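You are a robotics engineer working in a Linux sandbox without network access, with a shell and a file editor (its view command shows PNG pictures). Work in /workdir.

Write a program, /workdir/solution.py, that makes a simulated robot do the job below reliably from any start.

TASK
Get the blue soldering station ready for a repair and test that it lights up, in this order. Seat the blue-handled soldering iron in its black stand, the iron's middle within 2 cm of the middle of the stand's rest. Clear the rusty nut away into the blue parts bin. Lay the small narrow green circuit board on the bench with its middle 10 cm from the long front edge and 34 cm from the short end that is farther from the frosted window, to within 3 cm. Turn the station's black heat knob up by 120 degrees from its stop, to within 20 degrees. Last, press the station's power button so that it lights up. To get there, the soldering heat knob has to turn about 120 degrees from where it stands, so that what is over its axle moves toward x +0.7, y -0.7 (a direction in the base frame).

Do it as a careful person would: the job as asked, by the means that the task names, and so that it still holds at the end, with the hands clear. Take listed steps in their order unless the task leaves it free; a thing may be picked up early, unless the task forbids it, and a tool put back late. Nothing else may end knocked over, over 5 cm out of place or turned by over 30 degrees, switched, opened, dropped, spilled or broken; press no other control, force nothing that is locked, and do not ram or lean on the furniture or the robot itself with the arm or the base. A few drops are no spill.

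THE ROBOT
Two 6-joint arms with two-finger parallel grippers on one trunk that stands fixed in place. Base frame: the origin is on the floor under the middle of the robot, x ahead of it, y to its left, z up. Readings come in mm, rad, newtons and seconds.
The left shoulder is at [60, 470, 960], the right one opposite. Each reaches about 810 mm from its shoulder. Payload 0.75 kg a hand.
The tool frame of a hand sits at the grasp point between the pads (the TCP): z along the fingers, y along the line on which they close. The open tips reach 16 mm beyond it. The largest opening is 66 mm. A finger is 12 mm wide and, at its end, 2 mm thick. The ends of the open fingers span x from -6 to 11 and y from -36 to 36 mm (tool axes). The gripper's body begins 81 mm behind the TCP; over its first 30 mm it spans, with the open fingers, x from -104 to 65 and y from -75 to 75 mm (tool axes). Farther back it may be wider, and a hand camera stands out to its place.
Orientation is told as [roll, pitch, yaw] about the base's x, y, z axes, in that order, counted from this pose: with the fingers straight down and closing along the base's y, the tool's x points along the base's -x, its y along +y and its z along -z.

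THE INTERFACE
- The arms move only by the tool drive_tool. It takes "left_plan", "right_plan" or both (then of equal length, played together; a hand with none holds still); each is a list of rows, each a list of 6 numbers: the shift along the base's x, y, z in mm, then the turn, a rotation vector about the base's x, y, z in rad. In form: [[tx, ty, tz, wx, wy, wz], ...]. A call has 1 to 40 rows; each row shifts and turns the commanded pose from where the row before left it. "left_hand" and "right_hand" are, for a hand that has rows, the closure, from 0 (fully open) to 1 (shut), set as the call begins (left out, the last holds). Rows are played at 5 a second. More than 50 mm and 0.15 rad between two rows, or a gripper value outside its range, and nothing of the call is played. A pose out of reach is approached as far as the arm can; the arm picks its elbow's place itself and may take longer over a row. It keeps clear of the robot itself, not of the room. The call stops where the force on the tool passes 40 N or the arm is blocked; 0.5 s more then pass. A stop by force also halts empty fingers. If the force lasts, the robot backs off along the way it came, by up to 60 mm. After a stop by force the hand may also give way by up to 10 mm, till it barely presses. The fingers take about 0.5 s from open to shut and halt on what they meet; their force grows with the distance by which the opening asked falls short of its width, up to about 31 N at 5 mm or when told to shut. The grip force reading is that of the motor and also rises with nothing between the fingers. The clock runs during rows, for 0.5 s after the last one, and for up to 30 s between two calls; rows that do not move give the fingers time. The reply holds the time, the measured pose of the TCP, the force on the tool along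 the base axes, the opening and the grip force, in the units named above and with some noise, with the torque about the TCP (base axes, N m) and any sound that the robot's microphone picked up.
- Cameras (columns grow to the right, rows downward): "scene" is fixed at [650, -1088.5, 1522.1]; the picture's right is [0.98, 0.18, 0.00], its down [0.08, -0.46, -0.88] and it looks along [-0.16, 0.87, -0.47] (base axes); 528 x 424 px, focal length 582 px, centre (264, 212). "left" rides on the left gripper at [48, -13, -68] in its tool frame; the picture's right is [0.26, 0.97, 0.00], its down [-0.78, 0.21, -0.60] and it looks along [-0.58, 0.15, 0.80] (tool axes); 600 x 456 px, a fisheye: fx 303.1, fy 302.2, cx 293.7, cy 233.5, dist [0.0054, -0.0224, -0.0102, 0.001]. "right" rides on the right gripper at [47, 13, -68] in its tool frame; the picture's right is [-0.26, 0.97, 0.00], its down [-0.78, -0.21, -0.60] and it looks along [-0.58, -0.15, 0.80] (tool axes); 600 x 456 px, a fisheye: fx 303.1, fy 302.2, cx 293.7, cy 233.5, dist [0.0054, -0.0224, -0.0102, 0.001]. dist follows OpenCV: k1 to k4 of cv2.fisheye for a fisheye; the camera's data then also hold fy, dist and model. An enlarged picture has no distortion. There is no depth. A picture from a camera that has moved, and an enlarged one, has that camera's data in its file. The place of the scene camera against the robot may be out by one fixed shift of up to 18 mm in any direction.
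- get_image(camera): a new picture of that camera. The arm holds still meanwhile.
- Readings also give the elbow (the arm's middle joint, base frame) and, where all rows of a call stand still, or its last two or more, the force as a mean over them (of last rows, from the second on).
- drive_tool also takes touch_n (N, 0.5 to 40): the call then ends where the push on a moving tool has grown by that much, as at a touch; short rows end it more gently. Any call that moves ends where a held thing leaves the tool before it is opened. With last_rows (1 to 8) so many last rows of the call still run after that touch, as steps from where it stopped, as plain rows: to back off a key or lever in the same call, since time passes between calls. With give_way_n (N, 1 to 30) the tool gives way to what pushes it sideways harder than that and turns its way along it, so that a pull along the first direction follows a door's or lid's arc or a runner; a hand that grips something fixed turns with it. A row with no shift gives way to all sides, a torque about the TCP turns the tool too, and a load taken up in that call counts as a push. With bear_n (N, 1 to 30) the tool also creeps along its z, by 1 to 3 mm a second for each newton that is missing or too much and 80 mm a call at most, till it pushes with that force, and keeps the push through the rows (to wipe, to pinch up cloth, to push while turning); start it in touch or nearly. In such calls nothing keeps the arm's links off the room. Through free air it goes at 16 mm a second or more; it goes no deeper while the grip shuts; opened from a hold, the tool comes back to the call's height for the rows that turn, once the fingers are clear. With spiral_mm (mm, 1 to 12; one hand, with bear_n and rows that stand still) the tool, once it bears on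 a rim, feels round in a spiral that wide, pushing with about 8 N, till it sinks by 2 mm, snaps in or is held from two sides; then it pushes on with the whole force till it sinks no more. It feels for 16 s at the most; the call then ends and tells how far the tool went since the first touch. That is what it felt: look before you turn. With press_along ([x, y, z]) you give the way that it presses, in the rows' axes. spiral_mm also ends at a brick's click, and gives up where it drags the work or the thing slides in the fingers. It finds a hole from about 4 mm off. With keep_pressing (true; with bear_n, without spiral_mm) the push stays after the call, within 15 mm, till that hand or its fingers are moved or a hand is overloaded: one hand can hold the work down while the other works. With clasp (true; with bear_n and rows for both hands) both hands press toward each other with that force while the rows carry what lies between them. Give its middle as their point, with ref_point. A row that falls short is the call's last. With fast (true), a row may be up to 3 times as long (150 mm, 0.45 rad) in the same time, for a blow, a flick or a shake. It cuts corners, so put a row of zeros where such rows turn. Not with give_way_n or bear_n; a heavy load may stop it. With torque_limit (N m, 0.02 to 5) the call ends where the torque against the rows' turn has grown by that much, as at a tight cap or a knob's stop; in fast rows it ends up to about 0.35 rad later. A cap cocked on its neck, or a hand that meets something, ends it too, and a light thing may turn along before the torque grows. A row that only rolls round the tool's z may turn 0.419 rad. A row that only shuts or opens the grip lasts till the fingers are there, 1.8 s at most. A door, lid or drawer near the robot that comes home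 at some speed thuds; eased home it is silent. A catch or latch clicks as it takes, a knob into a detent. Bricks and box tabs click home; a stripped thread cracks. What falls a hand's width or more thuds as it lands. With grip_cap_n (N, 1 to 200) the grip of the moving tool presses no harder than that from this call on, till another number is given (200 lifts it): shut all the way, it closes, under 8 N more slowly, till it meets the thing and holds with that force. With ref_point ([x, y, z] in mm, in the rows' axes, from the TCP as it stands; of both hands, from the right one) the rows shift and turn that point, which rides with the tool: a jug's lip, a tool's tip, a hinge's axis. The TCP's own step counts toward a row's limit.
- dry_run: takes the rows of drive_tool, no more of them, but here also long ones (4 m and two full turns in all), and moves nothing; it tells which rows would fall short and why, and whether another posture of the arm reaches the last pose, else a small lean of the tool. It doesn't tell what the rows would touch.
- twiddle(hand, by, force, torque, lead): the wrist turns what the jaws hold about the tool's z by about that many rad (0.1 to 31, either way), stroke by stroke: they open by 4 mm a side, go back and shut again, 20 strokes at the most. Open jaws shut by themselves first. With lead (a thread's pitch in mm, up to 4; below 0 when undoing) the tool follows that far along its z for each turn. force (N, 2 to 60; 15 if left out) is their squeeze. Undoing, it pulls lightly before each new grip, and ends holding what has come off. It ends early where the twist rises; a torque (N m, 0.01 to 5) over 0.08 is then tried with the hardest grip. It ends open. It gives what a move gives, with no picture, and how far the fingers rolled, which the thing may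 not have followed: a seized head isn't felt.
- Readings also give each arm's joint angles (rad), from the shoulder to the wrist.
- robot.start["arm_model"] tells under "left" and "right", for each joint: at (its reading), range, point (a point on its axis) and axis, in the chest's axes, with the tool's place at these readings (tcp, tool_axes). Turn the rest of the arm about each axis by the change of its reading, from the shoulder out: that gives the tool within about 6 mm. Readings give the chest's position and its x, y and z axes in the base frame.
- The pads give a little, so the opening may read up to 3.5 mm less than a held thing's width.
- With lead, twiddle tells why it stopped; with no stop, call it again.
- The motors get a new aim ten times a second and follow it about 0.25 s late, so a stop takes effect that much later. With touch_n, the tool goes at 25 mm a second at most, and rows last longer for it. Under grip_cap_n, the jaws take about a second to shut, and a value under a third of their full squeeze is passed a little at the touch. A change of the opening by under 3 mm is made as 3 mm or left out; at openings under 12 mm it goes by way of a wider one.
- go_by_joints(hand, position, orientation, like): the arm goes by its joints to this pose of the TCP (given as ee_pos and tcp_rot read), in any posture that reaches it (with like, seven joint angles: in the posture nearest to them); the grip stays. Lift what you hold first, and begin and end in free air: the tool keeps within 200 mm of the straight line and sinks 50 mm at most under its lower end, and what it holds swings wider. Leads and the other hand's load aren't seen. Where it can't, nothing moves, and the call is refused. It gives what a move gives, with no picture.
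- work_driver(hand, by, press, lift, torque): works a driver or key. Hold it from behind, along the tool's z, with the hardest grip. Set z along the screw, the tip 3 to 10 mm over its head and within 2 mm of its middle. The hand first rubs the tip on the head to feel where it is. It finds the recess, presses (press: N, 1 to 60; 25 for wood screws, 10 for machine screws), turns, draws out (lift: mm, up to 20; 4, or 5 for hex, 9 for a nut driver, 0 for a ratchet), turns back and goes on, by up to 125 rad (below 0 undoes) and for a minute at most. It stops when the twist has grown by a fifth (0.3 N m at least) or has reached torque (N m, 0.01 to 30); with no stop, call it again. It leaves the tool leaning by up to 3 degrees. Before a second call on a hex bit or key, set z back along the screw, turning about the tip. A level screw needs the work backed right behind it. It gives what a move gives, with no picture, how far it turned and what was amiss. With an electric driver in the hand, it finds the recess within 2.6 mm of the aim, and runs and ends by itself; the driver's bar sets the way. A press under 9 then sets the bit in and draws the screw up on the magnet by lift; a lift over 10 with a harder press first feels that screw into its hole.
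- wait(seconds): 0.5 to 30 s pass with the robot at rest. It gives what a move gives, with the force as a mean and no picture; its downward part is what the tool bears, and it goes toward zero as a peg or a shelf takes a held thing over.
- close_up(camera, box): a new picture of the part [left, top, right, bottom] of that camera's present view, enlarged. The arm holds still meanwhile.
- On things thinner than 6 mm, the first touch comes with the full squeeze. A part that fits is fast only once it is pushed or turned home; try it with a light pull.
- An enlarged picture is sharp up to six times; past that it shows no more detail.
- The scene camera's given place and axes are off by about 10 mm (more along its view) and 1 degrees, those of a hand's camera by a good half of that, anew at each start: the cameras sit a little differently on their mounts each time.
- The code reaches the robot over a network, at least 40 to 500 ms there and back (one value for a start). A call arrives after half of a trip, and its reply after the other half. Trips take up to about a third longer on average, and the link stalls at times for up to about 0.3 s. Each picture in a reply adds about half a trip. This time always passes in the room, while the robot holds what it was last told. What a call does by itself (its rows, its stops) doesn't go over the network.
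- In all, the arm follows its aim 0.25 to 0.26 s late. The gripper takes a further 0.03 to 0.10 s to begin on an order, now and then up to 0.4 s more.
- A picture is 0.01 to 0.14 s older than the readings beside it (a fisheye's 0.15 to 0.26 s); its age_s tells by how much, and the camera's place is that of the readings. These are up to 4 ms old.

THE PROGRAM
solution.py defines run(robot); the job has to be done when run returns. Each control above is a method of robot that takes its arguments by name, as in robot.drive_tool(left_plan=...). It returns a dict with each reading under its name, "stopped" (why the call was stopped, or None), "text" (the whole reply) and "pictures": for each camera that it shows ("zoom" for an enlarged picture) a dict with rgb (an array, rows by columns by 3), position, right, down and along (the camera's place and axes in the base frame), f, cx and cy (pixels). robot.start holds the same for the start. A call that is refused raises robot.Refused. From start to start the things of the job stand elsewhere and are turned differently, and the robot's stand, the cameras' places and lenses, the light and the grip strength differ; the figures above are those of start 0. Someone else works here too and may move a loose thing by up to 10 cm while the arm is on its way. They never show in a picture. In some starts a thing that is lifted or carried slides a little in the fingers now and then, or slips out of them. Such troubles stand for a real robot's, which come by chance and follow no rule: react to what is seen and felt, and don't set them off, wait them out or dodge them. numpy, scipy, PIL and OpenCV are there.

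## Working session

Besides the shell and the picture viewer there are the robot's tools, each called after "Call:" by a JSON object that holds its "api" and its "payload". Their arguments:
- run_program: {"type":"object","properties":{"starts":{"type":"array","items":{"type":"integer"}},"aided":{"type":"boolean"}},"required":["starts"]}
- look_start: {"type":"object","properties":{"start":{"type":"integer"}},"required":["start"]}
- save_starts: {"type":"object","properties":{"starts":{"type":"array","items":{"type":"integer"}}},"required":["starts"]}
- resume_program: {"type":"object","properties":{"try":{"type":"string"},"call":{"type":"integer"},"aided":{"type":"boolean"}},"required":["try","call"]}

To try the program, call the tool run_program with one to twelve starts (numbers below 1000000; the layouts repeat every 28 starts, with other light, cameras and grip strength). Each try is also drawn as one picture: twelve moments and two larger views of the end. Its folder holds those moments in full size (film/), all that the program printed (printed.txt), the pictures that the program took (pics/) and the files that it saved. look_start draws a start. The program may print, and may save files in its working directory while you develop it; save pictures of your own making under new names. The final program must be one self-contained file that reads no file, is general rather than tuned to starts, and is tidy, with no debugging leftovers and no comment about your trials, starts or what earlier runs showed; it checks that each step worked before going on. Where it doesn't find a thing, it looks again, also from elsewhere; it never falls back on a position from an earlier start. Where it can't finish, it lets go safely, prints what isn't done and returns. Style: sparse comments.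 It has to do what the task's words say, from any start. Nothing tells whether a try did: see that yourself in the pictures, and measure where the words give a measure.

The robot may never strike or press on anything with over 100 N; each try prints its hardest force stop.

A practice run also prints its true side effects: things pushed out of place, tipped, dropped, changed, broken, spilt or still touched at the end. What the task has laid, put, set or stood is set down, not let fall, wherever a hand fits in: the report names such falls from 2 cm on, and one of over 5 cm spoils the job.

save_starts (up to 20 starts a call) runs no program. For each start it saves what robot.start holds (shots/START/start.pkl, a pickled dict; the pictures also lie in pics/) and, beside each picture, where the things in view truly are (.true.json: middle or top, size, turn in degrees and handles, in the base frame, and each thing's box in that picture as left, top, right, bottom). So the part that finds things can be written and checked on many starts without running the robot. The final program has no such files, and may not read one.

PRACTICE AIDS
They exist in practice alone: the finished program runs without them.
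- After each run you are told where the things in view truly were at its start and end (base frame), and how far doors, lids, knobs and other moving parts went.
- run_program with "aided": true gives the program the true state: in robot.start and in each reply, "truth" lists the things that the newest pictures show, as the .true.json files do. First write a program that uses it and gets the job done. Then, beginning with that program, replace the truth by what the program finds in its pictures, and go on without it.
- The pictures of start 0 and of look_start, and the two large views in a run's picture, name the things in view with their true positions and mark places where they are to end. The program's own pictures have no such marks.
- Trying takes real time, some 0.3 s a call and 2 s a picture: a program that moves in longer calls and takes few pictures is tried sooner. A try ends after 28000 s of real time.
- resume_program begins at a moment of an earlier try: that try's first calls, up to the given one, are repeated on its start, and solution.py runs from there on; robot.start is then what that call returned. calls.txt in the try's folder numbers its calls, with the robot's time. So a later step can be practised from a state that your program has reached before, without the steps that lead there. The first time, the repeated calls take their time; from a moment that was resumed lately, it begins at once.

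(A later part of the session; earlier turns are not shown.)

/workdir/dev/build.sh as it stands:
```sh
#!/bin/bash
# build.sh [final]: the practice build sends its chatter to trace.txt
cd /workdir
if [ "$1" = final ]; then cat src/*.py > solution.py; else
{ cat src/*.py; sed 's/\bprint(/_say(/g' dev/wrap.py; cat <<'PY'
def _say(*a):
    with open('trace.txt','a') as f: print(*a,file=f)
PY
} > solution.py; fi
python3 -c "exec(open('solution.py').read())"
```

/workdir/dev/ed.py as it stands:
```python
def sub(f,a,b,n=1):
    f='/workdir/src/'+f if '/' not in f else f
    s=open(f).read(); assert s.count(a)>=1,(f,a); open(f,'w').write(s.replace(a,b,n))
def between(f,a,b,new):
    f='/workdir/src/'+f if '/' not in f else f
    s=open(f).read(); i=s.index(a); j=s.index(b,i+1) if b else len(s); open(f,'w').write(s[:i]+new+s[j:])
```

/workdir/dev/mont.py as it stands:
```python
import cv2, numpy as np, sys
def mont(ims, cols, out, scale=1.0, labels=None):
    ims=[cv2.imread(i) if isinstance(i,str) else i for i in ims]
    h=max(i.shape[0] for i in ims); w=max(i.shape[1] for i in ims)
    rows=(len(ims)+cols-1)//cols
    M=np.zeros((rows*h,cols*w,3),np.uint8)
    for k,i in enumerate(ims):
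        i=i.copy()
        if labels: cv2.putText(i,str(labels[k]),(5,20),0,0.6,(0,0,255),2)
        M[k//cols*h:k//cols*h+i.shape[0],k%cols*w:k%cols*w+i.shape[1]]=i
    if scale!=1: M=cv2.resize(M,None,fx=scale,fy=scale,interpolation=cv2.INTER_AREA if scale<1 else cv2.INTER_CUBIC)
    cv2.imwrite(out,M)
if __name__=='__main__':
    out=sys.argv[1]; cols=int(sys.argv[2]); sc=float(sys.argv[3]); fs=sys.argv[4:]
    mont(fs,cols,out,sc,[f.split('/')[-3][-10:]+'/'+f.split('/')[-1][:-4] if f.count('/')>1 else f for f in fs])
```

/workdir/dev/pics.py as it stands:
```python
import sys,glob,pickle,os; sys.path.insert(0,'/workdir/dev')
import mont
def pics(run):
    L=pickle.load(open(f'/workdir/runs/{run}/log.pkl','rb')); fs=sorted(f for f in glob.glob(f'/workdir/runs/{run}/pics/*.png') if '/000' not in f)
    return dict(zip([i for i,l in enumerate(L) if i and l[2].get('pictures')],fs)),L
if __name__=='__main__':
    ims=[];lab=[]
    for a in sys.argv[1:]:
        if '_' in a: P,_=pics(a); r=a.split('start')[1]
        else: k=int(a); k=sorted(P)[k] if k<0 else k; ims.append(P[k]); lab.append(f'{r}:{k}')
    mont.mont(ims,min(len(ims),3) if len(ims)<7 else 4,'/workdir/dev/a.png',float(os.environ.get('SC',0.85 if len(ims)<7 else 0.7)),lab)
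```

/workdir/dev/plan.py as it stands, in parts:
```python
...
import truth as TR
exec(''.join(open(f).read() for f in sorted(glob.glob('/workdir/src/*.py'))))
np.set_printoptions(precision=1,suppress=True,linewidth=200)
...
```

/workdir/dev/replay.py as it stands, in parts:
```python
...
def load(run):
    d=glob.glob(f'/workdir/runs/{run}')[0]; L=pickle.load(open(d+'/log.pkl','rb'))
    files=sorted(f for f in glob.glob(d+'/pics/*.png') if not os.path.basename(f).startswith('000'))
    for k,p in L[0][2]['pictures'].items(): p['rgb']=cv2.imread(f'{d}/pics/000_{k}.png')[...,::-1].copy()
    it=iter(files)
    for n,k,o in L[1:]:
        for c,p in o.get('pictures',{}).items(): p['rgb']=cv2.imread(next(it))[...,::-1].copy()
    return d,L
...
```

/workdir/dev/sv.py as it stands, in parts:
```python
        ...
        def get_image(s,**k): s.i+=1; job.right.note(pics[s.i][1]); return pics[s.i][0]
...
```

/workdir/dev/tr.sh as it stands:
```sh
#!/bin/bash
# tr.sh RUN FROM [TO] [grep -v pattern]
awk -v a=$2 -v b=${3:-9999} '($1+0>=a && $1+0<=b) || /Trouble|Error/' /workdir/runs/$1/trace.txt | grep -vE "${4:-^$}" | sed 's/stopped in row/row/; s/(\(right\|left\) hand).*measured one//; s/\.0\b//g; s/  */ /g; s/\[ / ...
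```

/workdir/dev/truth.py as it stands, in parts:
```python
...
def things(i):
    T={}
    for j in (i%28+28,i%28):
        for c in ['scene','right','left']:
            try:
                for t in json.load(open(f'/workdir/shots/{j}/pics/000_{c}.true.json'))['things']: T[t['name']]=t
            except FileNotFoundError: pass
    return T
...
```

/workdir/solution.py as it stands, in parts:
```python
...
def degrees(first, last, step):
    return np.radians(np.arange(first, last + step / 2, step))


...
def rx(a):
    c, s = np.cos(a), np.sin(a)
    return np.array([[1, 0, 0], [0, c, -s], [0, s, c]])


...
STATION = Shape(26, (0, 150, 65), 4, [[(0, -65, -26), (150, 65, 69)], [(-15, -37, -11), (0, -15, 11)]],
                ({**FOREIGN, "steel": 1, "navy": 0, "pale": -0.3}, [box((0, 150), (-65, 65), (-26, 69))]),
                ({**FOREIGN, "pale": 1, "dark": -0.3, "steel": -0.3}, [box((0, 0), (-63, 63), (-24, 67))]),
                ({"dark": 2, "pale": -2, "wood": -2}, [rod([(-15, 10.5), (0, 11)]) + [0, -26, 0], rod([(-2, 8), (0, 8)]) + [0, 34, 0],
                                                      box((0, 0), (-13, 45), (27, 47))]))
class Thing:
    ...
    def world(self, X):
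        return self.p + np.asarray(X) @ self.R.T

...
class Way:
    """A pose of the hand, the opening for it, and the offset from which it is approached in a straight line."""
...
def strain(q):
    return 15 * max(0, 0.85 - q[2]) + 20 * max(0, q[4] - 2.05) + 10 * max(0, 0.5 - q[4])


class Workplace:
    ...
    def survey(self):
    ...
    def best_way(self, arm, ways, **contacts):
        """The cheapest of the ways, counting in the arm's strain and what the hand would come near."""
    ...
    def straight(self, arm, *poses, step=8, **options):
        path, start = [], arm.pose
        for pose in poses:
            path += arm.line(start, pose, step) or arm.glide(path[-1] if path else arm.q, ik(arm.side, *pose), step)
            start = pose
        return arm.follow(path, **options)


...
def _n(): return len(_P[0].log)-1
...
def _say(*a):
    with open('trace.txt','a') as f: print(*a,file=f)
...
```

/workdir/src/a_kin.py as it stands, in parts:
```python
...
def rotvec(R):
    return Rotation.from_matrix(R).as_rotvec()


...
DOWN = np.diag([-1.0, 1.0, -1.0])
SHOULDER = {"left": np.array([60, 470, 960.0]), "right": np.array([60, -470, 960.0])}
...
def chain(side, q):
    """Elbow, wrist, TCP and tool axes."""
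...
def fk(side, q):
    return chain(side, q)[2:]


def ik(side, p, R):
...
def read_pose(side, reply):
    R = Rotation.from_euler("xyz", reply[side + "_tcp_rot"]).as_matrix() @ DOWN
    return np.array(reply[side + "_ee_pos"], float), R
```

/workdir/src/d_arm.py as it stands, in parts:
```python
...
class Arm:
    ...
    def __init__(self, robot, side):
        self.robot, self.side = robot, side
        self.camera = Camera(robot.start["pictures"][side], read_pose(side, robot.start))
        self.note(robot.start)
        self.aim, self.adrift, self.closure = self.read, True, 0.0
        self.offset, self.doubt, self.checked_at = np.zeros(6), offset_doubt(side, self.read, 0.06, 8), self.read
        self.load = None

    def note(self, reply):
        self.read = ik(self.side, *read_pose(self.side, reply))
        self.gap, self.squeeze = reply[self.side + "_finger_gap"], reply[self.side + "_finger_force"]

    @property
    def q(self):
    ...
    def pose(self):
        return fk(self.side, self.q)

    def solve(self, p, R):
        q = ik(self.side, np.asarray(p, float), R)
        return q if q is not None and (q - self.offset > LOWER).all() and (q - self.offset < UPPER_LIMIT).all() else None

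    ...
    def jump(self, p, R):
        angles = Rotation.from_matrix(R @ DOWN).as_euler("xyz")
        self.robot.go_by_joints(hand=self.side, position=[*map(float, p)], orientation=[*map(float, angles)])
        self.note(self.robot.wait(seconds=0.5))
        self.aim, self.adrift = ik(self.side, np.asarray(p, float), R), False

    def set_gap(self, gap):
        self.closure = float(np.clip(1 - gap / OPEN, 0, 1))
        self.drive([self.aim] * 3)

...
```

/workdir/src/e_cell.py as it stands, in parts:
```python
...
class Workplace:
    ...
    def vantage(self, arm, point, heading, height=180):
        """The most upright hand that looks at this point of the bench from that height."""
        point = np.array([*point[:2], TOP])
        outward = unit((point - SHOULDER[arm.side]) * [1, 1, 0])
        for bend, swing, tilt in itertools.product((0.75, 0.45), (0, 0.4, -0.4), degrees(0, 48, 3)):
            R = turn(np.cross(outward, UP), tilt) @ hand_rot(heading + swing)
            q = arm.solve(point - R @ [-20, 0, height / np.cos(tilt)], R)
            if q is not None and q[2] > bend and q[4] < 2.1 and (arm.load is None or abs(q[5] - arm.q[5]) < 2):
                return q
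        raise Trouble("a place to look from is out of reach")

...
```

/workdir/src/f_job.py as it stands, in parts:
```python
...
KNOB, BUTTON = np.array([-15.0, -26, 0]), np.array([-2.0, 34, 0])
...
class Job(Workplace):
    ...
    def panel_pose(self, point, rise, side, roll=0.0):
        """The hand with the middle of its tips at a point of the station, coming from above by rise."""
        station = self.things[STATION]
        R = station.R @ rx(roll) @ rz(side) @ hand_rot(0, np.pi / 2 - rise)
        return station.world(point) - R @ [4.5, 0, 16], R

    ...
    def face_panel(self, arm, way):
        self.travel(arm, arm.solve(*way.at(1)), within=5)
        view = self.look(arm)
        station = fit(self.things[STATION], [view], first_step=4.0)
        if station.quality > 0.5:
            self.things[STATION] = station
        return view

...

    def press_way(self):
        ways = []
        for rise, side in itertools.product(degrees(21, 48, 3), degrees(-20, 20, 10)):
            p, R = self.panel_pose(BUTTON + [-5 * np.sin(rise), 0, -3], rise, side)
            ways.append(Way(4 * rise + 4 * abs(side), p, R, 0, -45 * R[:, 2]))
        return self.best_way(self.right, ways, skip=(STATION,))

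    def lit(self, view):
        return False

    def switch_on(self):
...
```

```bash
cd /workdir
python3 - <<'E'
exec(open('dev/ed.py').read())
between('f_job.py','    def press_way(self):','    def lit(self',
'''    def press_way(self):
        arm, ways = self.right, []
        for rise, side, roll in itertools.product(degrees(24, 48, 3), degrees(-20, 20, 10), degrees(-30, 30, 15)):
            p, R = self.panel_pose(BUTTON + [-5 * np.sin(rise), 0, 0] + rx(roll) @ [0, 0, -4], rise, side, roll)
            pushed = arm.solve(p + 10 * self.things[STATION].R[:, 0], R)
            if pushed is not None:
                ways.append(Way(4 * rise + 6 * abs(side) + abs(roll) + 2 * strain(pushed), p, R, 0, -45 * R[:, 2]))
        return self.best_way(arm, ways, skip=(STATION,))

''')
sub('d_arm.py','''        self.gap, self.squeeze = reply[self.side + "_finger_gap"], reply[self.side + "_finger_force"]
''','''        self.gap, self.squeeze = reply[self.side + "_finger_gap"], reply[self.side + "_finger_force"]
        self.clicks += str(reply.get("heard")).count("click")
''')
sub('d_arm.py','''        self.note(robot.start)
''','''        self.clicks = 0
        self.note(robot.start)
''')
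E
cat > dev/exp_press.py <<'E'

def _run(robot):
    self=Job(robot); self.survey(); arm=self.right
    def tr(tag):
        o=robot.get_image(camera='right')
        b=[t for t in o.get('truth',[]) if 'button' in t['name']]
        _say(_n(),tag,'clicks',arm.clicks,[(t['centre'],t['now']) for t in b],'tip',(arm.pose[0]+arm.pose[1]@[0,0,16]-self.things[STATION].world(BUTTON))@self.things[STATION].R)
    for k in range(2):
        way=self.press_way(); self.face_panel(arm,way); way=self.press_way()
        _say(_n(),'believed button',self.things[STATION].world(BUTTON))
        arm.set_gap(0); inward=self.things[STATION].R[:,0]
        self.straight(arm,(way.p-12*inward,way.R),within=2)
        if k==0:
            for d in (-3,0,2,4,6):
                self.straight(arm,(way.p+d*inward,way.R),step=2); tr(f'd={d}')
        else:
            self.straight(arm,(way.p+5*inward,way.R),step=2); tr('d=5')
        self.straight(arm,(way.p-15*inward,way.R)); tr('back')
        arm.set_gap(50); self.face_panel(arm,way)
E
dev/build.sh; cat dev/exp_press.py >> solution.py; python3 dev/p1.py | cut -c1-200
```

```text
 0 iron d541 c  1 t 0 | stand d588 c  3 t21 room  72 room  66 | nut d617 c  5 t16 bin c 19 | board c  2 t14 lay c  0 | knob d731 c 14 [30. -5. 30.] press c 13 t52
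 1 iron d577 c  2 t 5 | stand d473 c  1 t 8 room 130 room 137 | nut d542 c  0 t 0 bin c  3 | board c  1 t 7 lay c  0 | knob d720 c  8 [ 36. -35.  22.] press c  3 t62
2 DRAG  18 38 (36, array([63.2, -0. , 23.4]))
 2 iron d712 c  - t   | stand d484          room  70 room  77 | nut d641 c 11 t32 bin c 14 | board c 11 t15 lay c  0 | knob d732 c 12 [ 30. -12.  28.] press c  3 t61
 3 iron d450 c  1 t 0 | stand d384 c  0 t 6 room 197 room 204 | nut d567 c  1 t 8 bin c  3 | board c  3 t 0 lay c  0 | knob d624 c  4 [ 54. -42.  48.] press c  3 t62
 4 iron d585 c  2 t13 | stand d468 c  1 t 8 room  73 room  80 | nut d611 c  3 t16 bin c  6 | board c  0 t 0 lay c  0 | knob d671 c  5 [ 45. -40.  40.] press c  3 t62
 5 iron d524 c  1 t 0 | stand d492 c  0 t 6 room  40 room  47 | nut d589 c 10 t33 bin c  7 | board c  4 t 0 lay c  0 | knob d672 c  5 [ 45. -40.  40.] press c  3 t62
 6 iron d667 c 14 t25 | stand d434 c  0 t 8 room  96 room 103 | nut d559 c  0 t 0 bin c  6 | board c  3 t21 lay c  0 | knob d671 c  5 [ 45. -40.  40.] press c  3 t62
 7 iron d463 c  1 t 0 | stand d376 c  0 t 6 room 212 room 205 | nut d598 c  2 t16 bin c  5 | board c  0 t 0 lay c  0 | knob d624 c  4 [ 54. -40.  48.] press c  3 t62
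 8 iron d567 c  2 t 5 | stand d583 c  3 t16 room  51 room  58 | nut d531 c  3 t24 bin c  5 | board c  3 t21 lay c  0 | knob d768 c 26 [ 33. -35. -15.] press c 18 t64
 9 iron d647 c 10 t23 | stand d427 c  0 t 6 room 108 room 115 | nut d627 c  3 t24 bin c  6 | board c  0 t 0 lay c  0 | knob d672 c  5 [ 45. -40.  40.] press c  3 t62
10 DRAG  19 28 (30, array([39.5,  0. ,  6. ]))
10 iron d663 c 83 t30 | stand d534 c 10 t 6 room  22 room  29 | nut d569 c  1 t 8 bin c  1 | board c  0 t 0 lay c  0 | knob d672 c  7 [ 45. -22.  40.] press c  3 t62
11 SHIFT cramp 31 -> 13 grip   4 12 [  9. -35.] 0.0
11 iron d604 c  6 t19 | stand d591 c  2 t19 room  17 room  24 | nut d546 c  0 t 0 bin c  3 | board c  1 t 7 lay c  0 | knob d720 c  8 [ 36. -35.  22.] press c  3 t62
12 iron d574 c  2 t 5 | stand d566 c  1 t 8 room  45 room  52 | nut d610 c  6 t24 bin c 13 | board c  2 t14 lay c  0 | knob d732 c 13 [30. -7. 30.] press c 19 t58
13 iron d548 c  1 t 0 | stand d602 c  3 t21 room  28 room  35 | nut d551 c  0 t 0 bin c  9 | board c  2 t14 lay c  0 | knob d720 c 10 [ 36. -30.  35.] press c  8 t61
14 iron d510 c  1 t 0 | stand d488 c  0 t 6 room  58 room  65 | nut d614 c  3 t16 bin c  2 | board c  0 t 0 lay c  0 | knob d672 c  7 [ 45. -22.  42.] press c  3 t62
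15 iron d455 c  0 t 0 | stand d446 c  0 t 6 room 147 room 147 | nut d668 c 12 t32 bin c 27 | board c  5 t14 lay c  0 | knob d637 c  5 [ 51. -40.  38.] press c  3 t55
16 iron d487 c  1 t 0 | stand d473 c  0 t 6 room  57 room  64 | nut d663 c 16 t41 bin c  7 | board c  4 t 7 lay c  0 | knob d671 c  5 [ 45. -40.  40.] press c  3 t62
17 SHIFT cramp 63 -> 6 grip   0  0 [  9. -35.] -18.0
17 iron d431 c  0 t 0 | stand d503 c  0 t 6 room  33 room  38 | nut d595 c  7 t32 bin c 27 | board c  6 t 9 lay c  0 | knob d640 c 10 [51.  0. 45.] press c 22 t39
18 iron d630 c 13 t23 | stand d605 c  2 t18 room  26 room  33 | nut d523 c  0 t 0 bin c 12 | board c  3 t21 lay c  0 | knob d768 c 26 [ 33. -35. -15.] press c 18 t64
19 iron d543 c  1 t12 | stand d620 c  4 t21 room  43 room  36 | nut d538 c  0 t 0 bin c  3 | board c  1 t 7 lay c  0 | knob d720 c  9 [ 36. -30.  33.] press c  6 t57
20 SHIFT cramp 76 -> 35 grip   1  6 [35. -9.] -18.0
20 iron d485 c  1 t12 | stand d575 c 40 t12 room   6 room  -1 | nut d564 c  5 t32 bin c  6 | board c  0 t 0 lay c  0 | knob d671 c  6 [ 45. -30.  40.] press c  3 t62
21 SHIFT cramp 53 -> 1 grip   0  0 [ 10. -35.] -18.0
21 iron d676 c 21 t31 | stand d528 c  6 t20 room  40 room  46 | nut d571 c  1 t 8 bin c  6 | board c  5 t21 lay c  0 | knob d673 c 10 [45.  0. 42.] press c 14 t41
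22 iron d524 c  1 t 0 | stand d467 c  0 t 6 room  70 room  63 | nut d628 c  6 t24 bin c 11 | board c  0 t 0 lay c  0 | knob d638 c  6 [ 51. -28.  35.] press c  3 t42
23 iron d482 c  1 t 0 | stand d413 c  0 t 6 room 162 room 156 | nut d633 c  3 t24 bin c  2 | board c  3 t21 lay c  1 | knob d624 c  4 [ 54. -48.  48.] press c  3 t62
24 iron d566 c  0 t 5 | stand d413 c  1 t 8 room 226 room 220 | nut d618 c  3 t16 bin c  6 | board c  0 t 0 lay c  0 | knob d672 c  5 [ 45. -40.  40.] press c  3 t62
25 iron d481 c  1 t 0 | stand d467 c  0 t 6 room  86 room  93 | nut d581 c  3 t 8 bin c  2 | board c  1 t 7 lay c  0 | knob d671 c  5 [ 45. -40.  40.] press c  3 t62
26 iron d545 c  1 t 0 | stand d494 c  0 t 6 room  21 room  28 | nut d646 c 12 t40 bin c 21 | board c  1 t 7 lay c  0 | knob d684 c  7 [ 42. -40.  30.] press c  3 t55
27 iron d517 c  0 t 0 | stand d445 c  0 t 6 room  40 room  47 | nut d660 c 86 t33 bin c 31 | board c  0 t 0 lay c  0 | knob d637 c  5 [ 51. -40.  38.] press c  3 t55
```

Call:
{"api": "run_program", "payload": {"starts": [0,3,8,18,23,13], "aided": true}}

```text
start 0: the program ran to its end; ended at 69 s after 44 calls; force stops 0; side effects: none; picture: runs/016_start0/film.png
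truly, at the start (base frame, mm): soldering iron middle [568.0, -285.0, 911.0], turned -44.0 degrees; iron stand top [514.0, -97.0, 931.0], turned -107.0 degrees; rusty nut middle [449.0, -9.0, 906.0], turned 21.0 degrees; salvage bin middle [628.0, 146.0, 962.0], turned 123.0 degrees; green circuit board middle [405.0, -1.0, 903.0], turned 45.0 degrees; soldering heat knob middle [706.0, -109.0, 926.0], turned to 0.0 degrees (shut 0.0, open 240.0); soldering station power button middle [668.0, -62.0, 926.0], slid to -0.0 (shut 0.0, open 2.0); soldering iron lead middle [527.0, -86.0, 910.0]; soldering iron stand middle [542.0, -105.0, 924.0], turned -107.0 degrees
truly, at the end (base frame, mm): soldering iron middle [568.0, -285.0, 911.0], turned -44.0 degrees; iron stand top [514.0, -97.0, 931.0], turned -107.0 degrees; rusty nut middle [449.0, -9.0, 906.0], turned 21.0 degrees; salvage bin middle [628.0, 146.0, 962.0], turned 123.0 degrees; green circuit board middle [405.0, -1.0, 903.0], turned 45.0 degrees; test bench top top [1054.0, -389.0, 900.0], turned -45.0 degrees; soldering heat knob middle [714.0, -92.0, 926.0], turned to 0.0 degrees (shut 0.0, open 240.0); soldering station power button middle [680.0, -42.0, 926.0], slid to -0.0 (shut 0.0, open 2.0); soldering iron stand middle [542.0, -105.0, 924.0], turned -107.0 degrees; soldering iron lead middle [533.0, -84.0, 909.0]; soldering station middle [761.0, -19.0, 947.0], turned -50.0 degrees; left test bench drawer middle [731.0, -246.0, 778.0], slid to 0.0 (shut 0.0, open 415.0); soldering station cord middle [831.0, 124.0, 916.0]; soldering station plug middle [803.0, 208.0, 940.0], turned 45.0 degrees; television main board middle [887.0, -442.0, 930.0], turned -45.0 degrees
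truly, parts that move: soldering heat knob turns from 0 (shut) to 240 (open) degrees: 0 at the start, 0 to 0 on the way, 0 at the end; soldering station power button slides from 0 (shut) to 2 (open) mm: -0 at the start, -0 to 1.5 on the way, -0 at the end; left test bench drawer slides from 0 (shut) to 415 (open) mm: 0 at the start, 0 to 0 on the way, 0 at the end

start 3: the program ran to its end; ended at 69 s after 42 calls; force stops 0; side effects: none; picture: runs/016_start3/film.png
truly, at the start (base frame, mm): soldering iron middle [500.0, -376.0, 911.0], turned -45.0 degrees; iron stand top [354.0, -223.0, 931.0], turned 27.0 degrees; rusty nut middle [322.0, -33.0, 906.0], turned -150.0 degrees; salvage bin middle [535.0, 105.0, 962.0], turned -41.0 degrees; green circuit board middle [252.0, -132.0, 903.0], turned 45.0 degrees; soldering heat knob middle [600.0, -144.0, 926.0], turned to 0.0 degrees (shut 0.0, open 240.0); soldering station power button middle [562.0, -98.0, 926.0], slid to -0.0 (shut 0.0, open 2.0); soldering iron stand middle [340.0, -196.0, 924.0], turned 27.0 degrees; soldering iron lead middle [412.0, -102.0, 904.0]
truly, at the end (base frame, mm): soldering iron middle [500.0, -376.0, 911.0], turned -45.0 degrees; iron stand top [354.0, -223.0, 931.0], turned 27.0 degrees; rusty nut middle [322.0, -33.0, 906.0], turned -150.0 degrees; salvage bin middle [535.0, 105.0, 963.0], turned -41.0 degrees; green circuit board middle [252.0, -132.0, 903.0], turned 45.0 degrees; soldering heat knob middle [607.0, -128.0, 926.0], turned to 0.0 degrees (shut 0.0, open 240.0); soldering station power button middle [573.0, -79.0, 926.0], slid to -0.0 (shut 0.0, open 2.0); soldering station middle [653.0, -55.0, 947.0], turned -50.0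 degrees; soldering iron lead middle [419.0, -104.0, 904.0]; soldering iron stand middle [340.0, -196.0, 924.0], turned 27.0 degrees; left test bench drawer middle [625.0, -281.0, 778.0], slid to 0.0 (shut 0.0, open 415.0); soldering station plug middle [697.0, 173.0, 940.0], turned 45.0 degrees; bench lamp plug middle [923.0, -25.0, 940.0], turned 45.0 degrees; television main board middle [781.0, -477.0, 930.0], turned -45.0 degrees; bench lamp cord middle [961.0, -99.0, 919.0]
truly, parts that move: soldering heat knob turns from 0 (shut) to 240 (open) degrees: 0 at the start, 0 to 0 on the way, 0 at the end; soldering station power button slides from 0 (shut) to 2 (open) mm: -0 at the start, -0 to 1.5 on the way, -0 at the end; left test bench drawer slides from 0 (shut) to 415 (open) mm: 0 at the start, 0 to 0 on the way, 0 at the end

start 8: the program ran to its end; ended at 86 s after 48 calls; force stops 2, the hardest at 40 N; side effects: none; picture: runs/016_start8/film.png
truly, at the start (base frame, mm): soldering iron middle [597.0, -289.0, 911.0], turned -45.0 degrees; iron stand top [469.0, -54.0, 931.0], turned 153.0 degrees; rusty nut middle [470.0, 132.0, 906.0], turned -177.0 degrees; salvage bin middle [616.0, 204.0, 962.0], turned 134.0 degrees; green circuit board middle [402.0, 36.0, 903.0], turned 45.0 degrees; test bench top top [1054.0, -318.0, 900.0], turned -45.0 degrees; soldering heat knob middle [706.0, -38.0, 926.0], turned to 0.0 degrees (shut 0.0, open 240.0); soldering station power button middle [668.0, 9.0, 926.0], slid to -0.0 (shut 0.0, open 2.0)
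truly, at the end (base frame, mm): soldering iron middle [597.0, -289.0, 911.0], turned -45.0 degrees; iron stand top [469.0, -54.0, 931.0], turned 153.0 degrees; rusty nut middle [470.0, 132.0, 906.0], turned -177.0 degrees; salvage bin middle [616.0, 204.0, 962.0], turned 134.0 degrees; green circuit board middle [402.0, 36.0, 903.0], turned 45.0 degrees; test bench top top [1054.0, -318.0, 900.0], turned -45.0 degrees; soldering heat knob middle [708.0, -32.0, 926.0], turned to 0.0 degrees (shut 0.0, open 240.0); soldering station power button middle [672.0, 16.0, 926.0], slid to -0.0 (shut 0.0, open 2.0); soldering iron lead middle [554.0, -99.0, 908.0]; soldering station middle [751.0, 44.0, 947.0], turned -47.0 degrees; soldering iron stand middle [455.0, -81.0, 924.0], turned 153.0 degrees; soldering station plug middle [803.0, 279.0, 940.0], turned 45.0 degrees; television main board middle [887.0, -371.0, 930.0], turned -45.0 degrees
truly, parts that move: soldering heat knob turns from 0 (shut) to 240 (open) degrees: 0 at the start, 0 to 0 on the way, 0 at the end; soldering station power button slides from 0 (shut) to 2 (open) mm: -0 at the start, -0 to 1.5 on the way, -0 at the end; left test bench drawer slides from 0 (shut) to 415 (open) mm: 0 at the start, 0 to 0 on the way, 0 at the end

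start 18: the program ran to its end; ended at 80 s after 41 calls; force stops 0; side effects: none; picture: runs/016_start18/film.png
truly, at the start (base frame, mm): soldering iron middle [642.0, -229.0, 911.0], turned -45.0 degrees; iron stand top [459.0, -15.0, 931.0], turned -42.0 degrees; rusty nut middle [434.0, 105.0, 906.0], turned -65.0 degrees; salvage bin middle [636.0, 184.0, 962.0], turned 135.0 degrees; green circuit board middle [348.0, 4.0, 903.0], turned 45.0 degrees; soldering heat knob middle [706.0, -38.0, 926.0], turned to 0.0 degrees (shut 0.0, open 240.0); soldering station power button middle [668.0, 9.0, 926.0], slid to -0.0 (shut 0.0, open 2.0)
truly, at the end (base frame, mm): soldering iron middle [642.0, -229.0, 911.0], turned -45.0 degrees; iron stand top [459.0, -15.0, 931.0], turned -42.0 degrees; rusty nut middle [434.0, 105.0, 906.0], turned -65.0 degrees; salvage bin middle [636.0, 184.0, 962.0], turned 135.0 degrees; green circuit board middle [348.0, 4.0, 903.0], turned 45.0 degrees; soldering heat knob middle [706.0, -38.0, 926.0], turned to 0.0 degrees (shut 0.0, open 240.0); soldering station power button middle [668.0, 9.0, 926.0], slid to -0.0 (shut 0.0, open 2.0); soldering iron lead middle [567.0, -83.0, 908.0]; soldering station middle [746.0, 39.0, 947.0], turned -45.0 degrees; soldering iron stand middle [479.0, 8.0, 924.0], turned -42.0 degrees; soldering station cord middle [822.0, 190.0, 916.0]; soldering station plug middle [803.0, 279.0, 940.0], turned 45.0 degrees; television main board middle [887.0, -371.0, 930.0], turned -45.0 degrees
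truly, parts that move: soldering heat knob turns from 0 (shut) to 240 (open) degrees: 0 at the start, 0 to 0 on the way, 0 at the end; soldering station power button slides from 0 (shut) to 2 (open) mm: -0 at the start, -0 to 1.5 on the way, -0 at the end; left test bench drawer slides from 0 (shut) to 415 (open) mm: 0 at the start, 0 to 0 on the way, 0 at the end

start 23: the program ran to its end; ended at 69 s after 41 calls; force stops 0; side effects: none; picture: runs/016_start23/film.png
truly, at the start (base frame, mm): soldering iron middle [524.0, -340.0, 911.0], turned -45.0 degrees; iron stand top [378.0, -207.0, 931.0], turned 60.0 degrees; rusty nut middle [374.0, -80.0, 906.0], turned -136.0 degrees; salvage bin middle [495.0, 102.0, 962.0], turned 136.0 degrees; green circuit board middle [418.0, -86.0, 903.0], turned 45.0 degrees; soldering heat knob middle [600.0, -144.0, 926.0], turned to 0.0 degrees (shut 0.0, open 240.0); soldering station power button middle [562.0, -98.0, 926.0], slid to -0.0 (shut 0.0, open 2.0); soldering iron stand middle [352.0, -192.0, 924.0], turned 60.0 degrees; soldering iron lead middle [461.0, -139.0, 907.0]
truly, at the end (base frame, mm): soldering iron middle [524.0, -340.0, 911.0], turned -45.0 degrees; iron stand top [378.0, -207.0, 931.0], turned 60.0 degrees; rusty nut middle [374.0, -80.0, 906.0], turned -136.0 degrees; salvage bin middle [495.0, 102.0, 963.0], turned 136.0 degrees; green circuit board middle [418.0, -86.0, 903.0], turned 45.0 degrees; soldering heat knob middle [606.0, -130.0, 926.0], turned to 0.0 degrees (shut 0.0, open 240.0); soldering station power button middle [571.0, -80.0, 926.0], slid to -0.0 (shut 0.0, open 2.0); soldering iron lead middle [465.0, -134.0, 907.0]; soldering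 station middle [652.0, -57.0, 947.0], turned -50.0 degrees; soldering iron stand middle [352.0, -192.0, 924.0], turned 60.0 degrees; soldering station plug middle [697.0, 173.0, 940.0], turned 45.0 degrees; bench lamp plug middle [923.0, -25.0, 940.0], turned 45.0 degrees; television main board middle [781.0, -477.0, 930.0], turned -45.0 degrees
truly, parts that move: soldering heat knob turns from 0 (shut) to 240 (open) degrees: 0 at the start, 0 to 0 on the way, 0 at the end; soldering station power button slides from 0 (shut) to 2 (open) mm: -0 at the start, -0 to 1.5 on the way, -0 at the end

start 13: the program ran to its end; ended at 78 s after 41 calls; force stops 0; side effects: none; picture: runs/016_start13/film.png
truly, at the start (base frame, mm): soldering iron middle [585.0, -314.0, 911.0], turned -45.0 degrees; iron stand top [513.0, -73.0, 931.0], turned 11.0 degrees; rusty nut middle [299.0, -26.0, 906.0], turned 44.0 degrees; salvage bin middle [601.0, 148.0, 962.0], turned 135.0 degrees; green circuit board middle [407.0, 16.0, 903.0], turned 45.0 degrees; soldering heat knob middle [671.0, -73.0, 926.0], turned to 0.0 degrees (shut 0.0, open 240.0)
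truly, at the end (base frame, mm): soldering iron middle [585.0, -314.0, 911.0], turned -45.0 degrees; rusty nut middle [299.0, -26.0, 906.0], turned 44.0 degrees; salvage bin middle [601.0, 148.0, 962.0], turned 135.0 degrees; green circuit board middle [407.0, 16.0, 903.0], turned 45.0 degrees; test bench top top [1018.0, -354.0, 900.0], turned -45.0 degrees; soldering heat knob middle [677.0, -60.0, 926.0], turned to 0.0 degrees (shut 0.0, open 240.0); soldering station power button middle [642.0, -11.0, 926.0], slid to -0.0 (shut 0.0, open 2.0); soldering iron stand middle [507.0, -43.0, 924.0], turned 11.0 degrees; soldering iron lead middle [505.0, -106.0, 907.0]; soldering station middle [722.0, 14.0, 947.0], turned -49.0 degrees; soldering station cord middle [794.0, 159.0, 916.0]; soldering station plug middle [767.0, 244.0, 940.0], turned 45.0 degrees; television main board middle [852.0, -407.0, 930.0], turned -45.0 degrees
truly, parts that move: soldering heat knob turns from 0 (shut) to 240 (open) degrees: 0 at the start, 0 to 0 on the way, 0 at the end; soldering station power button slides from 0 (shut) to 2 (open) mm: -0 at the start, -0 to 1.5 on the way, -0 at the end; left test bench drawer slides from 0 (shut) to 415 (open) mm: 0 at the start, 0 to 0 on the way, 0 at the end
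```

```bash
cd /workdir; for s in 0 3 8 18; do echo == $s; dev/tr.sh 016_start$s 12 99 'TRUTH|locate|gap [0-9]+ ->|find|lit'; done
```

```text
== 0
12 move right 18 calls 1 at [635. -105. 956.] err [0.7 -1.6 -0.7] F [-9. -3. 3.] gap 65.9 
13 press_way cost 3.7 gap 0 z [-1.2 8.5 -5.1] x [-5.1 -4.9 -7.1]
13 believed button [666.9 -59.8 926. ]
18 move right 5 calls 4 at [649. -79. 933.] err [-0.7 0.1 -0.4] F [5. 1. -5.] gap 0 
19 move right 5 calls 1 at [656. -75. 930.] err [-0.2 -1.3 -3.6] F [-28. -16. 2.] gap 0 
20 d=-3 clicks 1 [([669, -61, 926], 1.5)] tip [-4.4 -1. -4. ]
21 move right 3 calls 1 at [661. -74. 932.] err [2.1 -2.8 -2. ] F [-10. -9. 4.] gap 0 
22 d=0 clicks 1 [([671, -57, 926], 1.5)] tip [-0.7 -3.8 -2.3]
23 move right 3 calls 1 at [661. -73. 930.] err [1. -3.5 -3.4] F [-29. -16. 3.] gap 0 
24 d=2 clicks 1 [([671, -57, 926], 1.5)] tip [-0.1 -3.5 -3.8]
25 move right 3 calls 1 at [662. -71. 932.] err [1. -2.9 -1.6] F [-27. -15. 3.] gap 0 
26 d=4 clicks 1 [([673, -54, 926], 1.5)] tip [2.4 -3.1 -2. ]
27 move right 3 calls 1 at [665. -70. 933.] err [2. -2.7 -0.4] F [-29. -16. 1.] gap 0 
28 d=6 clicks 1 [([674, -52, 926], 1.5)] tip [5.2 -3.7 -0.8]
29 move right 3 calls 1 at [648. -81. 933.] err [0.1 0.8 -0.8] F [24. 12. -6.] gap 0 
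30 back clicks 1 [([673, -52, 926], -0)] tip [-14.7 0.2 -1.1]
32 move right 5 calls 1 at [636. -101. 957.] err [0.6 1.4 -0. ] F [21. 11. -4.] gap 49.7 
33 press_way cost 6.1 gap 0 z [-0.7 8.5 -5.3] x [-2.6 -5.2 -8.1]
34 move right 7 calls 1 at [639. -91. 958.] err [0.1 -1. -0.3] F [-18. -10. 1.] gap 49.7 
35 press_way cost 6.9 gap 0 z [-0.7 8.6 -5.1] x [-5.3 -4.6 -7.1]
35 believed button [675.3 -49.6 926. ]
37 move right 6 calls 1 at [659. -69. 934.] err [1.3 -0.1 -0.1] F [-18. -10. 3.] gap 0 
38 move right 9 calls 1 at [671. -58. 931.] err [0.8 -0.9 -2.5] F [-30. -16. 1.] gap 0 
39 d=5 clicks 2 [([682, -41, 926], 1.5)] tip [4.7 -1.6 -2.8]
40 move right 3 calls 1 at [656. -70. 934.] err [1.2 0.5 0. ] F [22. 11. -6.] gap 0 
41 back clicks 2 [([680, -42, 926], -0)] tip [-14.1 -0.7 -0.2]
43 move right 5 calls 1 at [642. -89. 957.] err [0.6 0.9 0.2] F [20. 10. -6.] gap 50 
== 3
12 move right 24 calls 1 at [542. -148. 955.] err [1.7 -0.5 0.6] F [-2. -0. 3.] gap 65.9 
13 press_way cost 3.2 gap 0 z [-2.3 8.3 -5.1] x [-4.5 -5.6 -7. ]
13 believed button [567.7 -95.8 926. ]
15 move right 6 calls 1 at [552. -114. 934.] err [0.4 1.5 -0.2] F [-15. -10. 2.] gap 0 
16 move right 4 calls 1 at [557. -110. 930.] err [-0.9 -0.7 -3.6] F [-22. -13. 3.] gap 0 
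17 d=-3 clicks 1 [([564, -95, 926], 1.5)] tip [-4.5 0.2 -4. ]
18 move right 3 calls 1 at [559. -110. 930.] err [-1.1 -2.1 -3.6] F [-22. -14. 2.] gap 0 
19 d=0 clicks 1 [([565, -93, 926], 1.5)] tip [-2.6 -0.8 -4.1]
20 move right 3 calls 1 at [561. -108. 931.] err [-0.9 -1.3 -2.6] F [-19. -12. 3.] gap 0 
21 d=2 clicks 1 [([566, -90, 926], 1.5)] tip [0.1 -0.2 -2.9]
22 move right 3 calls 1 at [563. -106. 931.] err [-0.7 -1.3 -3. ] F [-21. -14. 2.] gap 0 
23 d=4 clicks 1 [([567, -88, 926], 1.5)] tip [2.2 -0.3 -3.5]
24 move right 3 calls 1 at [564. -105. 931.] err [-1.5 -1.5 -2.5] F [-19. -13. 3.] gap 0 
25 d=6 clicks 1 [([568, -87, 926], 1.5)] tip [3.4 -0. -3. ]
26 move right 3 calls 1 at [551. -118. 937.] err [1.7 -0.4 2.8] F [17. 10. -6.] gap 0 
27 back clicks 1 [([567, -88, 926], -0)] tip [-14.2 -1.3 2.5]
29 move right 5 calls 1 at [543. -141. 959.] err [1.4 0.6 2. ] F [15. 9. -5.] gap 50 
30 press_way cost 3.7 gap 0 z [-0.4 7. -7.2] x [-3.4 -6.8 -6.5]
31 move right 17 calls 1 at [541. -118. 970.] err [0.1 -0.3 1.3] F [-16. -10. -2.] gap 50 
32 press_way cost 3 gap 0 z [-2.5 8.2 -5.1] x [-4.4 -5.6 -7. ]
32 believed button [574.9 -86.4 926. ]
35 move right 6 calls 2 at [560. -107. 933.] err [0.7 -0.5 -0.4] F [2. 3. 5.] gap 0 
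36 move right 9 calls 1 at [570. -97. 931.] err [-1.2 -2.2 -2.7] F [-21. -13. 2.] gap 0 
37 d=5 clicks 2 [([574, -78, 926], 1.5)] tip [2.3 -0.6 -3.2]
38 move right 3 calls 1 at [558. -109. 935.] err [1.5 -0.8 1.2] F [17. 10. -6.] gap 0 
39 back clicks 2 [([573, -79, 926], -0)] tip [-14.6 -1.5 0.9]
41 move right 5 calls 1 at [551. -134. 958.] err [1.5 -2. 1.7] F [16. 9. -6.] gap 50.4 
== 8
12 move right 18 calls 1 at [636. -32. 952.] err [-0.2 -0.4 0.1] F [2. 0. 5.] gap 66.1 
13 press_way cost 19.2 gap 0 z [0.3 8.8 -4.8] x [-3. -4.5 -8.4]
13 believed button [670.3 9. 926. ]
15 move right 5 calls 1 at [651. -10. 934.] err [-0.4 -0.7 0.7] F [-26. -17. 1.] gap 0 
16 move right 5 calls 1 at [656. -3. 933.] err [-1.5 -0.2 -0.1] F [-27. -19. 1.] gap 0 
17 d=-3 clicks 0 [([668, 9, 926], -0)] tip [-4.5 0.6 -0.2]
18 STOP row 4 [[0.4, 0, 1], [0, -1.4, -0.4]]
20 move right 3 calls 3 at [661. -1. 936.] err [0.8 -0.3 2.7] F [-5. -4. -0.] gap 0 
21 d=0 clicks 1 [([670, 12, 926], 1.5)] tip [0.1 -1.2 2.7]
22 move right 2 calls 1 at [662. 0. 947.] err [0.1 -0.3 13.3] F [-27. -19. -1.] gap 0 
23 d=2 clicks 1 [([669, 11, 926], 0.2)] tip [1.7 -0.7 13.4]
24 move right 7 calls 1 at [662. 2. 949.] err [-0.9 0.3 15.5] F [-31. -23. 0.] gap 0 
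25 d=4 clicks 1 [([670, 13, 926], -0)] tip [3.4 0.5 15.7]
26 STOP row 10 [[0.5, -0.8, 0.6], [0.9, -0.5, 0.5]]
30 move right 8 calls 5 at [666. 3. 943.] err [1.7 -0.5 9.4] F [-19. -16. 12.] gap 0 
31 d=6 clicks 2 [([672, 17, 926], 1.5)] tip [6.7 -1.9 9.6]
32 move right 3 calls 1 at [647. -11. 917.] err [-2.9 0.6 -16.7] F [26. 17. -4.] gap 0 
33 back clicks 2 [([672, 16, 926], -0)] tip [-17. 2.2 -17.1]
36 move right 7 calls 2 at [632. -27. 955.] err [0.8 0.8 -0.5] F [-1. 0. -9.] gap 49.8 
37 press_way cost 26.9 gap 0 z [-0.9 9.1 -3.9] x [-2.4 -4. -8.8]
38 move right 12 calls 1 at [637. -28. 950.] err [0.4 -1.3 0.3] F [1. 2. 3.] gap 49.8 
39 press_way cost 17.7 gap 0 z [-0.4 9. -4.3] x [-2.6 -4.3 -8.6]
39 believed button [666.5 10.5 926. ]
41 move right 4 calls 1 at [648. -10. 934.] err [-0.9 -0.5 0.9] F [-22. -12. 4.] gap 0 
42 move right 9 calls 1 at [660. 3. 934.] err [-0.4 -0.6 1.1] F [-25. -15. 3.] gap 0 
43 d=5 clicks 2 [([672, 16, 926], -0)] tip [4.1 -0.4 1.2]
44 move right 3 calls 1 at [648. -14. 933.] err [0.7 -1.9 0.2] F [24. 14. -7.] gap 0 
45 back clicks 2 [([672, 16, 926], -0)] tip [-16.3 -2.2 0.3]
47 move right 5 calls 1 at [629. -31. 953.] err [-0.4 -0.8 0.5] F [21. 11. -8.] gap 50.2 
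== 18
12 move right 19 calls 1 at [629. -35. 953.] err [-0.1 -1.2 -1.8] F [-9. -5. 5.] gap 66 
13 press_way cost 15.1 gap 0 z [-0.3 8.8 -4.8] x [-2.7 -4.7 -8.4]
13 believed button [664.6 3.8 926. ]
15 move right 5 calls 1 at [647. -16. 934.] err [-0.5 0.1 0.8] F [-23. -14. 2.] gap 0 
16 move right 5 calls 1 at [653. -10. 934.] err [-0. -0.5 0.6] F [-25. -16. 1.] gap 0 
17 d=-3 clicks 0 [([668, 9, 926], -0)] tip [-3.7 -0.7 0.6]
18 move right 2 calls 1 at [655. -7. 935.] err [-0.4 -0.5 1.2] F [-24. -15. 2.] gap 0 
19 d=0 clicks 0 [([668, 9, 926], -0)] tip [-0.9 -0.4 1.2]
20 move right 2 calls 1 at [656. -6. 934.] err [-0.1 -0.3 0.8] F [-26. -17. 2.] gap 0 
21 d=2 clicks 0 [([668, 9, 926], -0)] tip [1.4 -0.5 0.7]
22 move right 2 calls 1 at [658. -4. 935.] err [-0.3 -0.3 1. ] F [-19. -13. 2.] gap 0 
23 d=4 clicks 1 [([668, 9, 926], 0.6)] tip [3.3 -0.3 0.9]
24 move right 2 calls 1 at [659. -3. 933.] err [-0.3 -0.9 -0.5] F [-29. -19. 1.] gap 0 
25 d=6 clicks 1 [([669, 10, 926], 1.5)] tip [4.8 -0.7 -0.7]
26 move right 3 calls 1 at [645. -19. 933.] err [-0.1 -1.1 -1.1] F [26. 16. -6.] gap 0 
27 back clicks 1 [([668, 9, 926], -0)] tip [-16.2 -1. -1.2]
29 move right 5 calls 1 at [628. -37. 954.] err [-0.7 -1.4 -1.1] F [23. 14. -5.] gap 50 
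30 press_way cost 15.4 gap 0 z [-0. 8.8 -4.8] x [-2.9 -4.6 -8.4]
31 move right 5 calls 1 at [627. -35. 954.] err [-0.7 -0.6 -0.6] F [0. -0. -6.] gap 50 
32 press_way cost 15.1 gap 0 z [-0.2 8.8 -4.8] x [-2.8 -4.6 -8.4]
32 believed button [664.6 3.9 926. ]
34 move right 5 calls 1 at [647. -16. 934.] err [-0.4 -0.4 0.8] F [-24. -14. 2.] gap 0 
35 move right 9 calls 1 at [658. -4. 934.] err [-0.2 -1.3 0.7] F [-28. -17. 1.] gap 0 
36 d=5 clicks 2 [([668, 9, 926], 0.7)] tip [3.6 -1. 0.7]
37 move right 3 calls 1 at [646. -19. 933.] err [0.5 -0.9 -0.1] F [27. 15. -6.] gap 0 
38 back clicks 2 [([668, 9, 926], -0)] tip [-15.7 -1.3 -0.2]
40 move right 5 calls 1 at [628. -36. 955.] err [-0.1 -1.2 -0.5] F [23. 14. -5.] gap 50 
```

```bash
cd /workdir; python3 dev/pics.py 016_start0 13 33 44 016_start3 30 016_start8 37 016_start18 30; cat > dev/lag2.py <<'E'
import sys,glob,pickle; sys.path.insert(0,'/workdir/dev')
exec(''.join(open(f).read() for f in sorted(glob.glob('/workdir/src/*.py'))))
np.set_printoptions(precision=2,suppress=True,linewidth=200)
def jac(side,q):
    p,R=fk(side,q); J=[]
    for e in np.eye(6)*1e-5:
        p2,R2=fk(side,q+e); J.append(np.r_[(p2-p)/1000,rotvec(R2@R.T)]/1e-5)
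    return np.array(J).T
def rows(run):
    L=pickle.load(open(run+'/log.pkl','rb')); cmd={}; known={}
    for i,(name,k,o) in enumerate(L):
        if 'refused' in o or name in('start','get_image'): continue
        if name=='go_by_joints':
            cmd[k['hand']]=(np.array(k['position']),Rotation.from_euler('xyz',k['orientation']).as_matrix()@DOWN); known[k['hand']]=0; continue
        for side in ('left','right'):
            if side+'_plan' not in k or side not in cmd: continue
            p,R=cmd[side]
            for r in k[side+'_plan']: p=p+r[:3]; R=Rotation.from_rotvec(r[3:]).as_matrix()@R
            q=ik(side,*read_pose(side,o))
            if o['stopped'] or 'out of reach' in o['text']: p,R=read_pose(side,o); known[side]+=1
            cmd[side]=p,R; a=ik(side,p,R)
            if a is None or q is None: continue
            F=o.get(side+'_mean force',o[side+'_force'])
            tau=jac(side,q).T@np.r_[F,o[side+'_torque']]
            lever=sum(np.hypot(*(p-SHOULDER[side])[:2]) for p in chain(side,q)[:3])/300
            yield dict(run=run,i=i,side=side,known=known[side],q=q,lag=(q-a)*1000,tau=tau,lever=lever,stop=bool(o['stopped']),gap=o[side+'_finger_gap'])
if __name__=='__main__':
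    D=[r for run in sorted(glob.glob('/workdir/runs/01[3-6]_*')) for r in rows(run)]
    pickle.dump(D,open('/workdir/dev/lag2.pkl','wb'))
    K=[r for r in D if r['known']==0]; print(len(D),len(K))
    import matplotlib; matplotlib.use('Agg'); import matplotlib.pyplot as plt
    f,ax=plt.subplots(2,3,figsize=(15,9))
    for j in range(6):
        a=ax.flat[j]; a.scatter([r['tau'][j] for r in K],[r['lag'][j] for r in K],c=[r['lever'] for r in K],s=6); a.set_title(f'q{j}')
    f.savefig('/workdir/dev/b1.png',dpi=80)
E
python3 dev/lag2.py
```

```text
707 640Traceback (most recent call last):
  File "/workdir/dev/lag2.py", line 31, in <module>
    import matplotlib; matplotlib.use('Agg'); import matplotlib.pyplot as plt
    ^^^^^^^^^^^^^^^^^
ModuleNotFoundError: No module named 'matplotlib'
```

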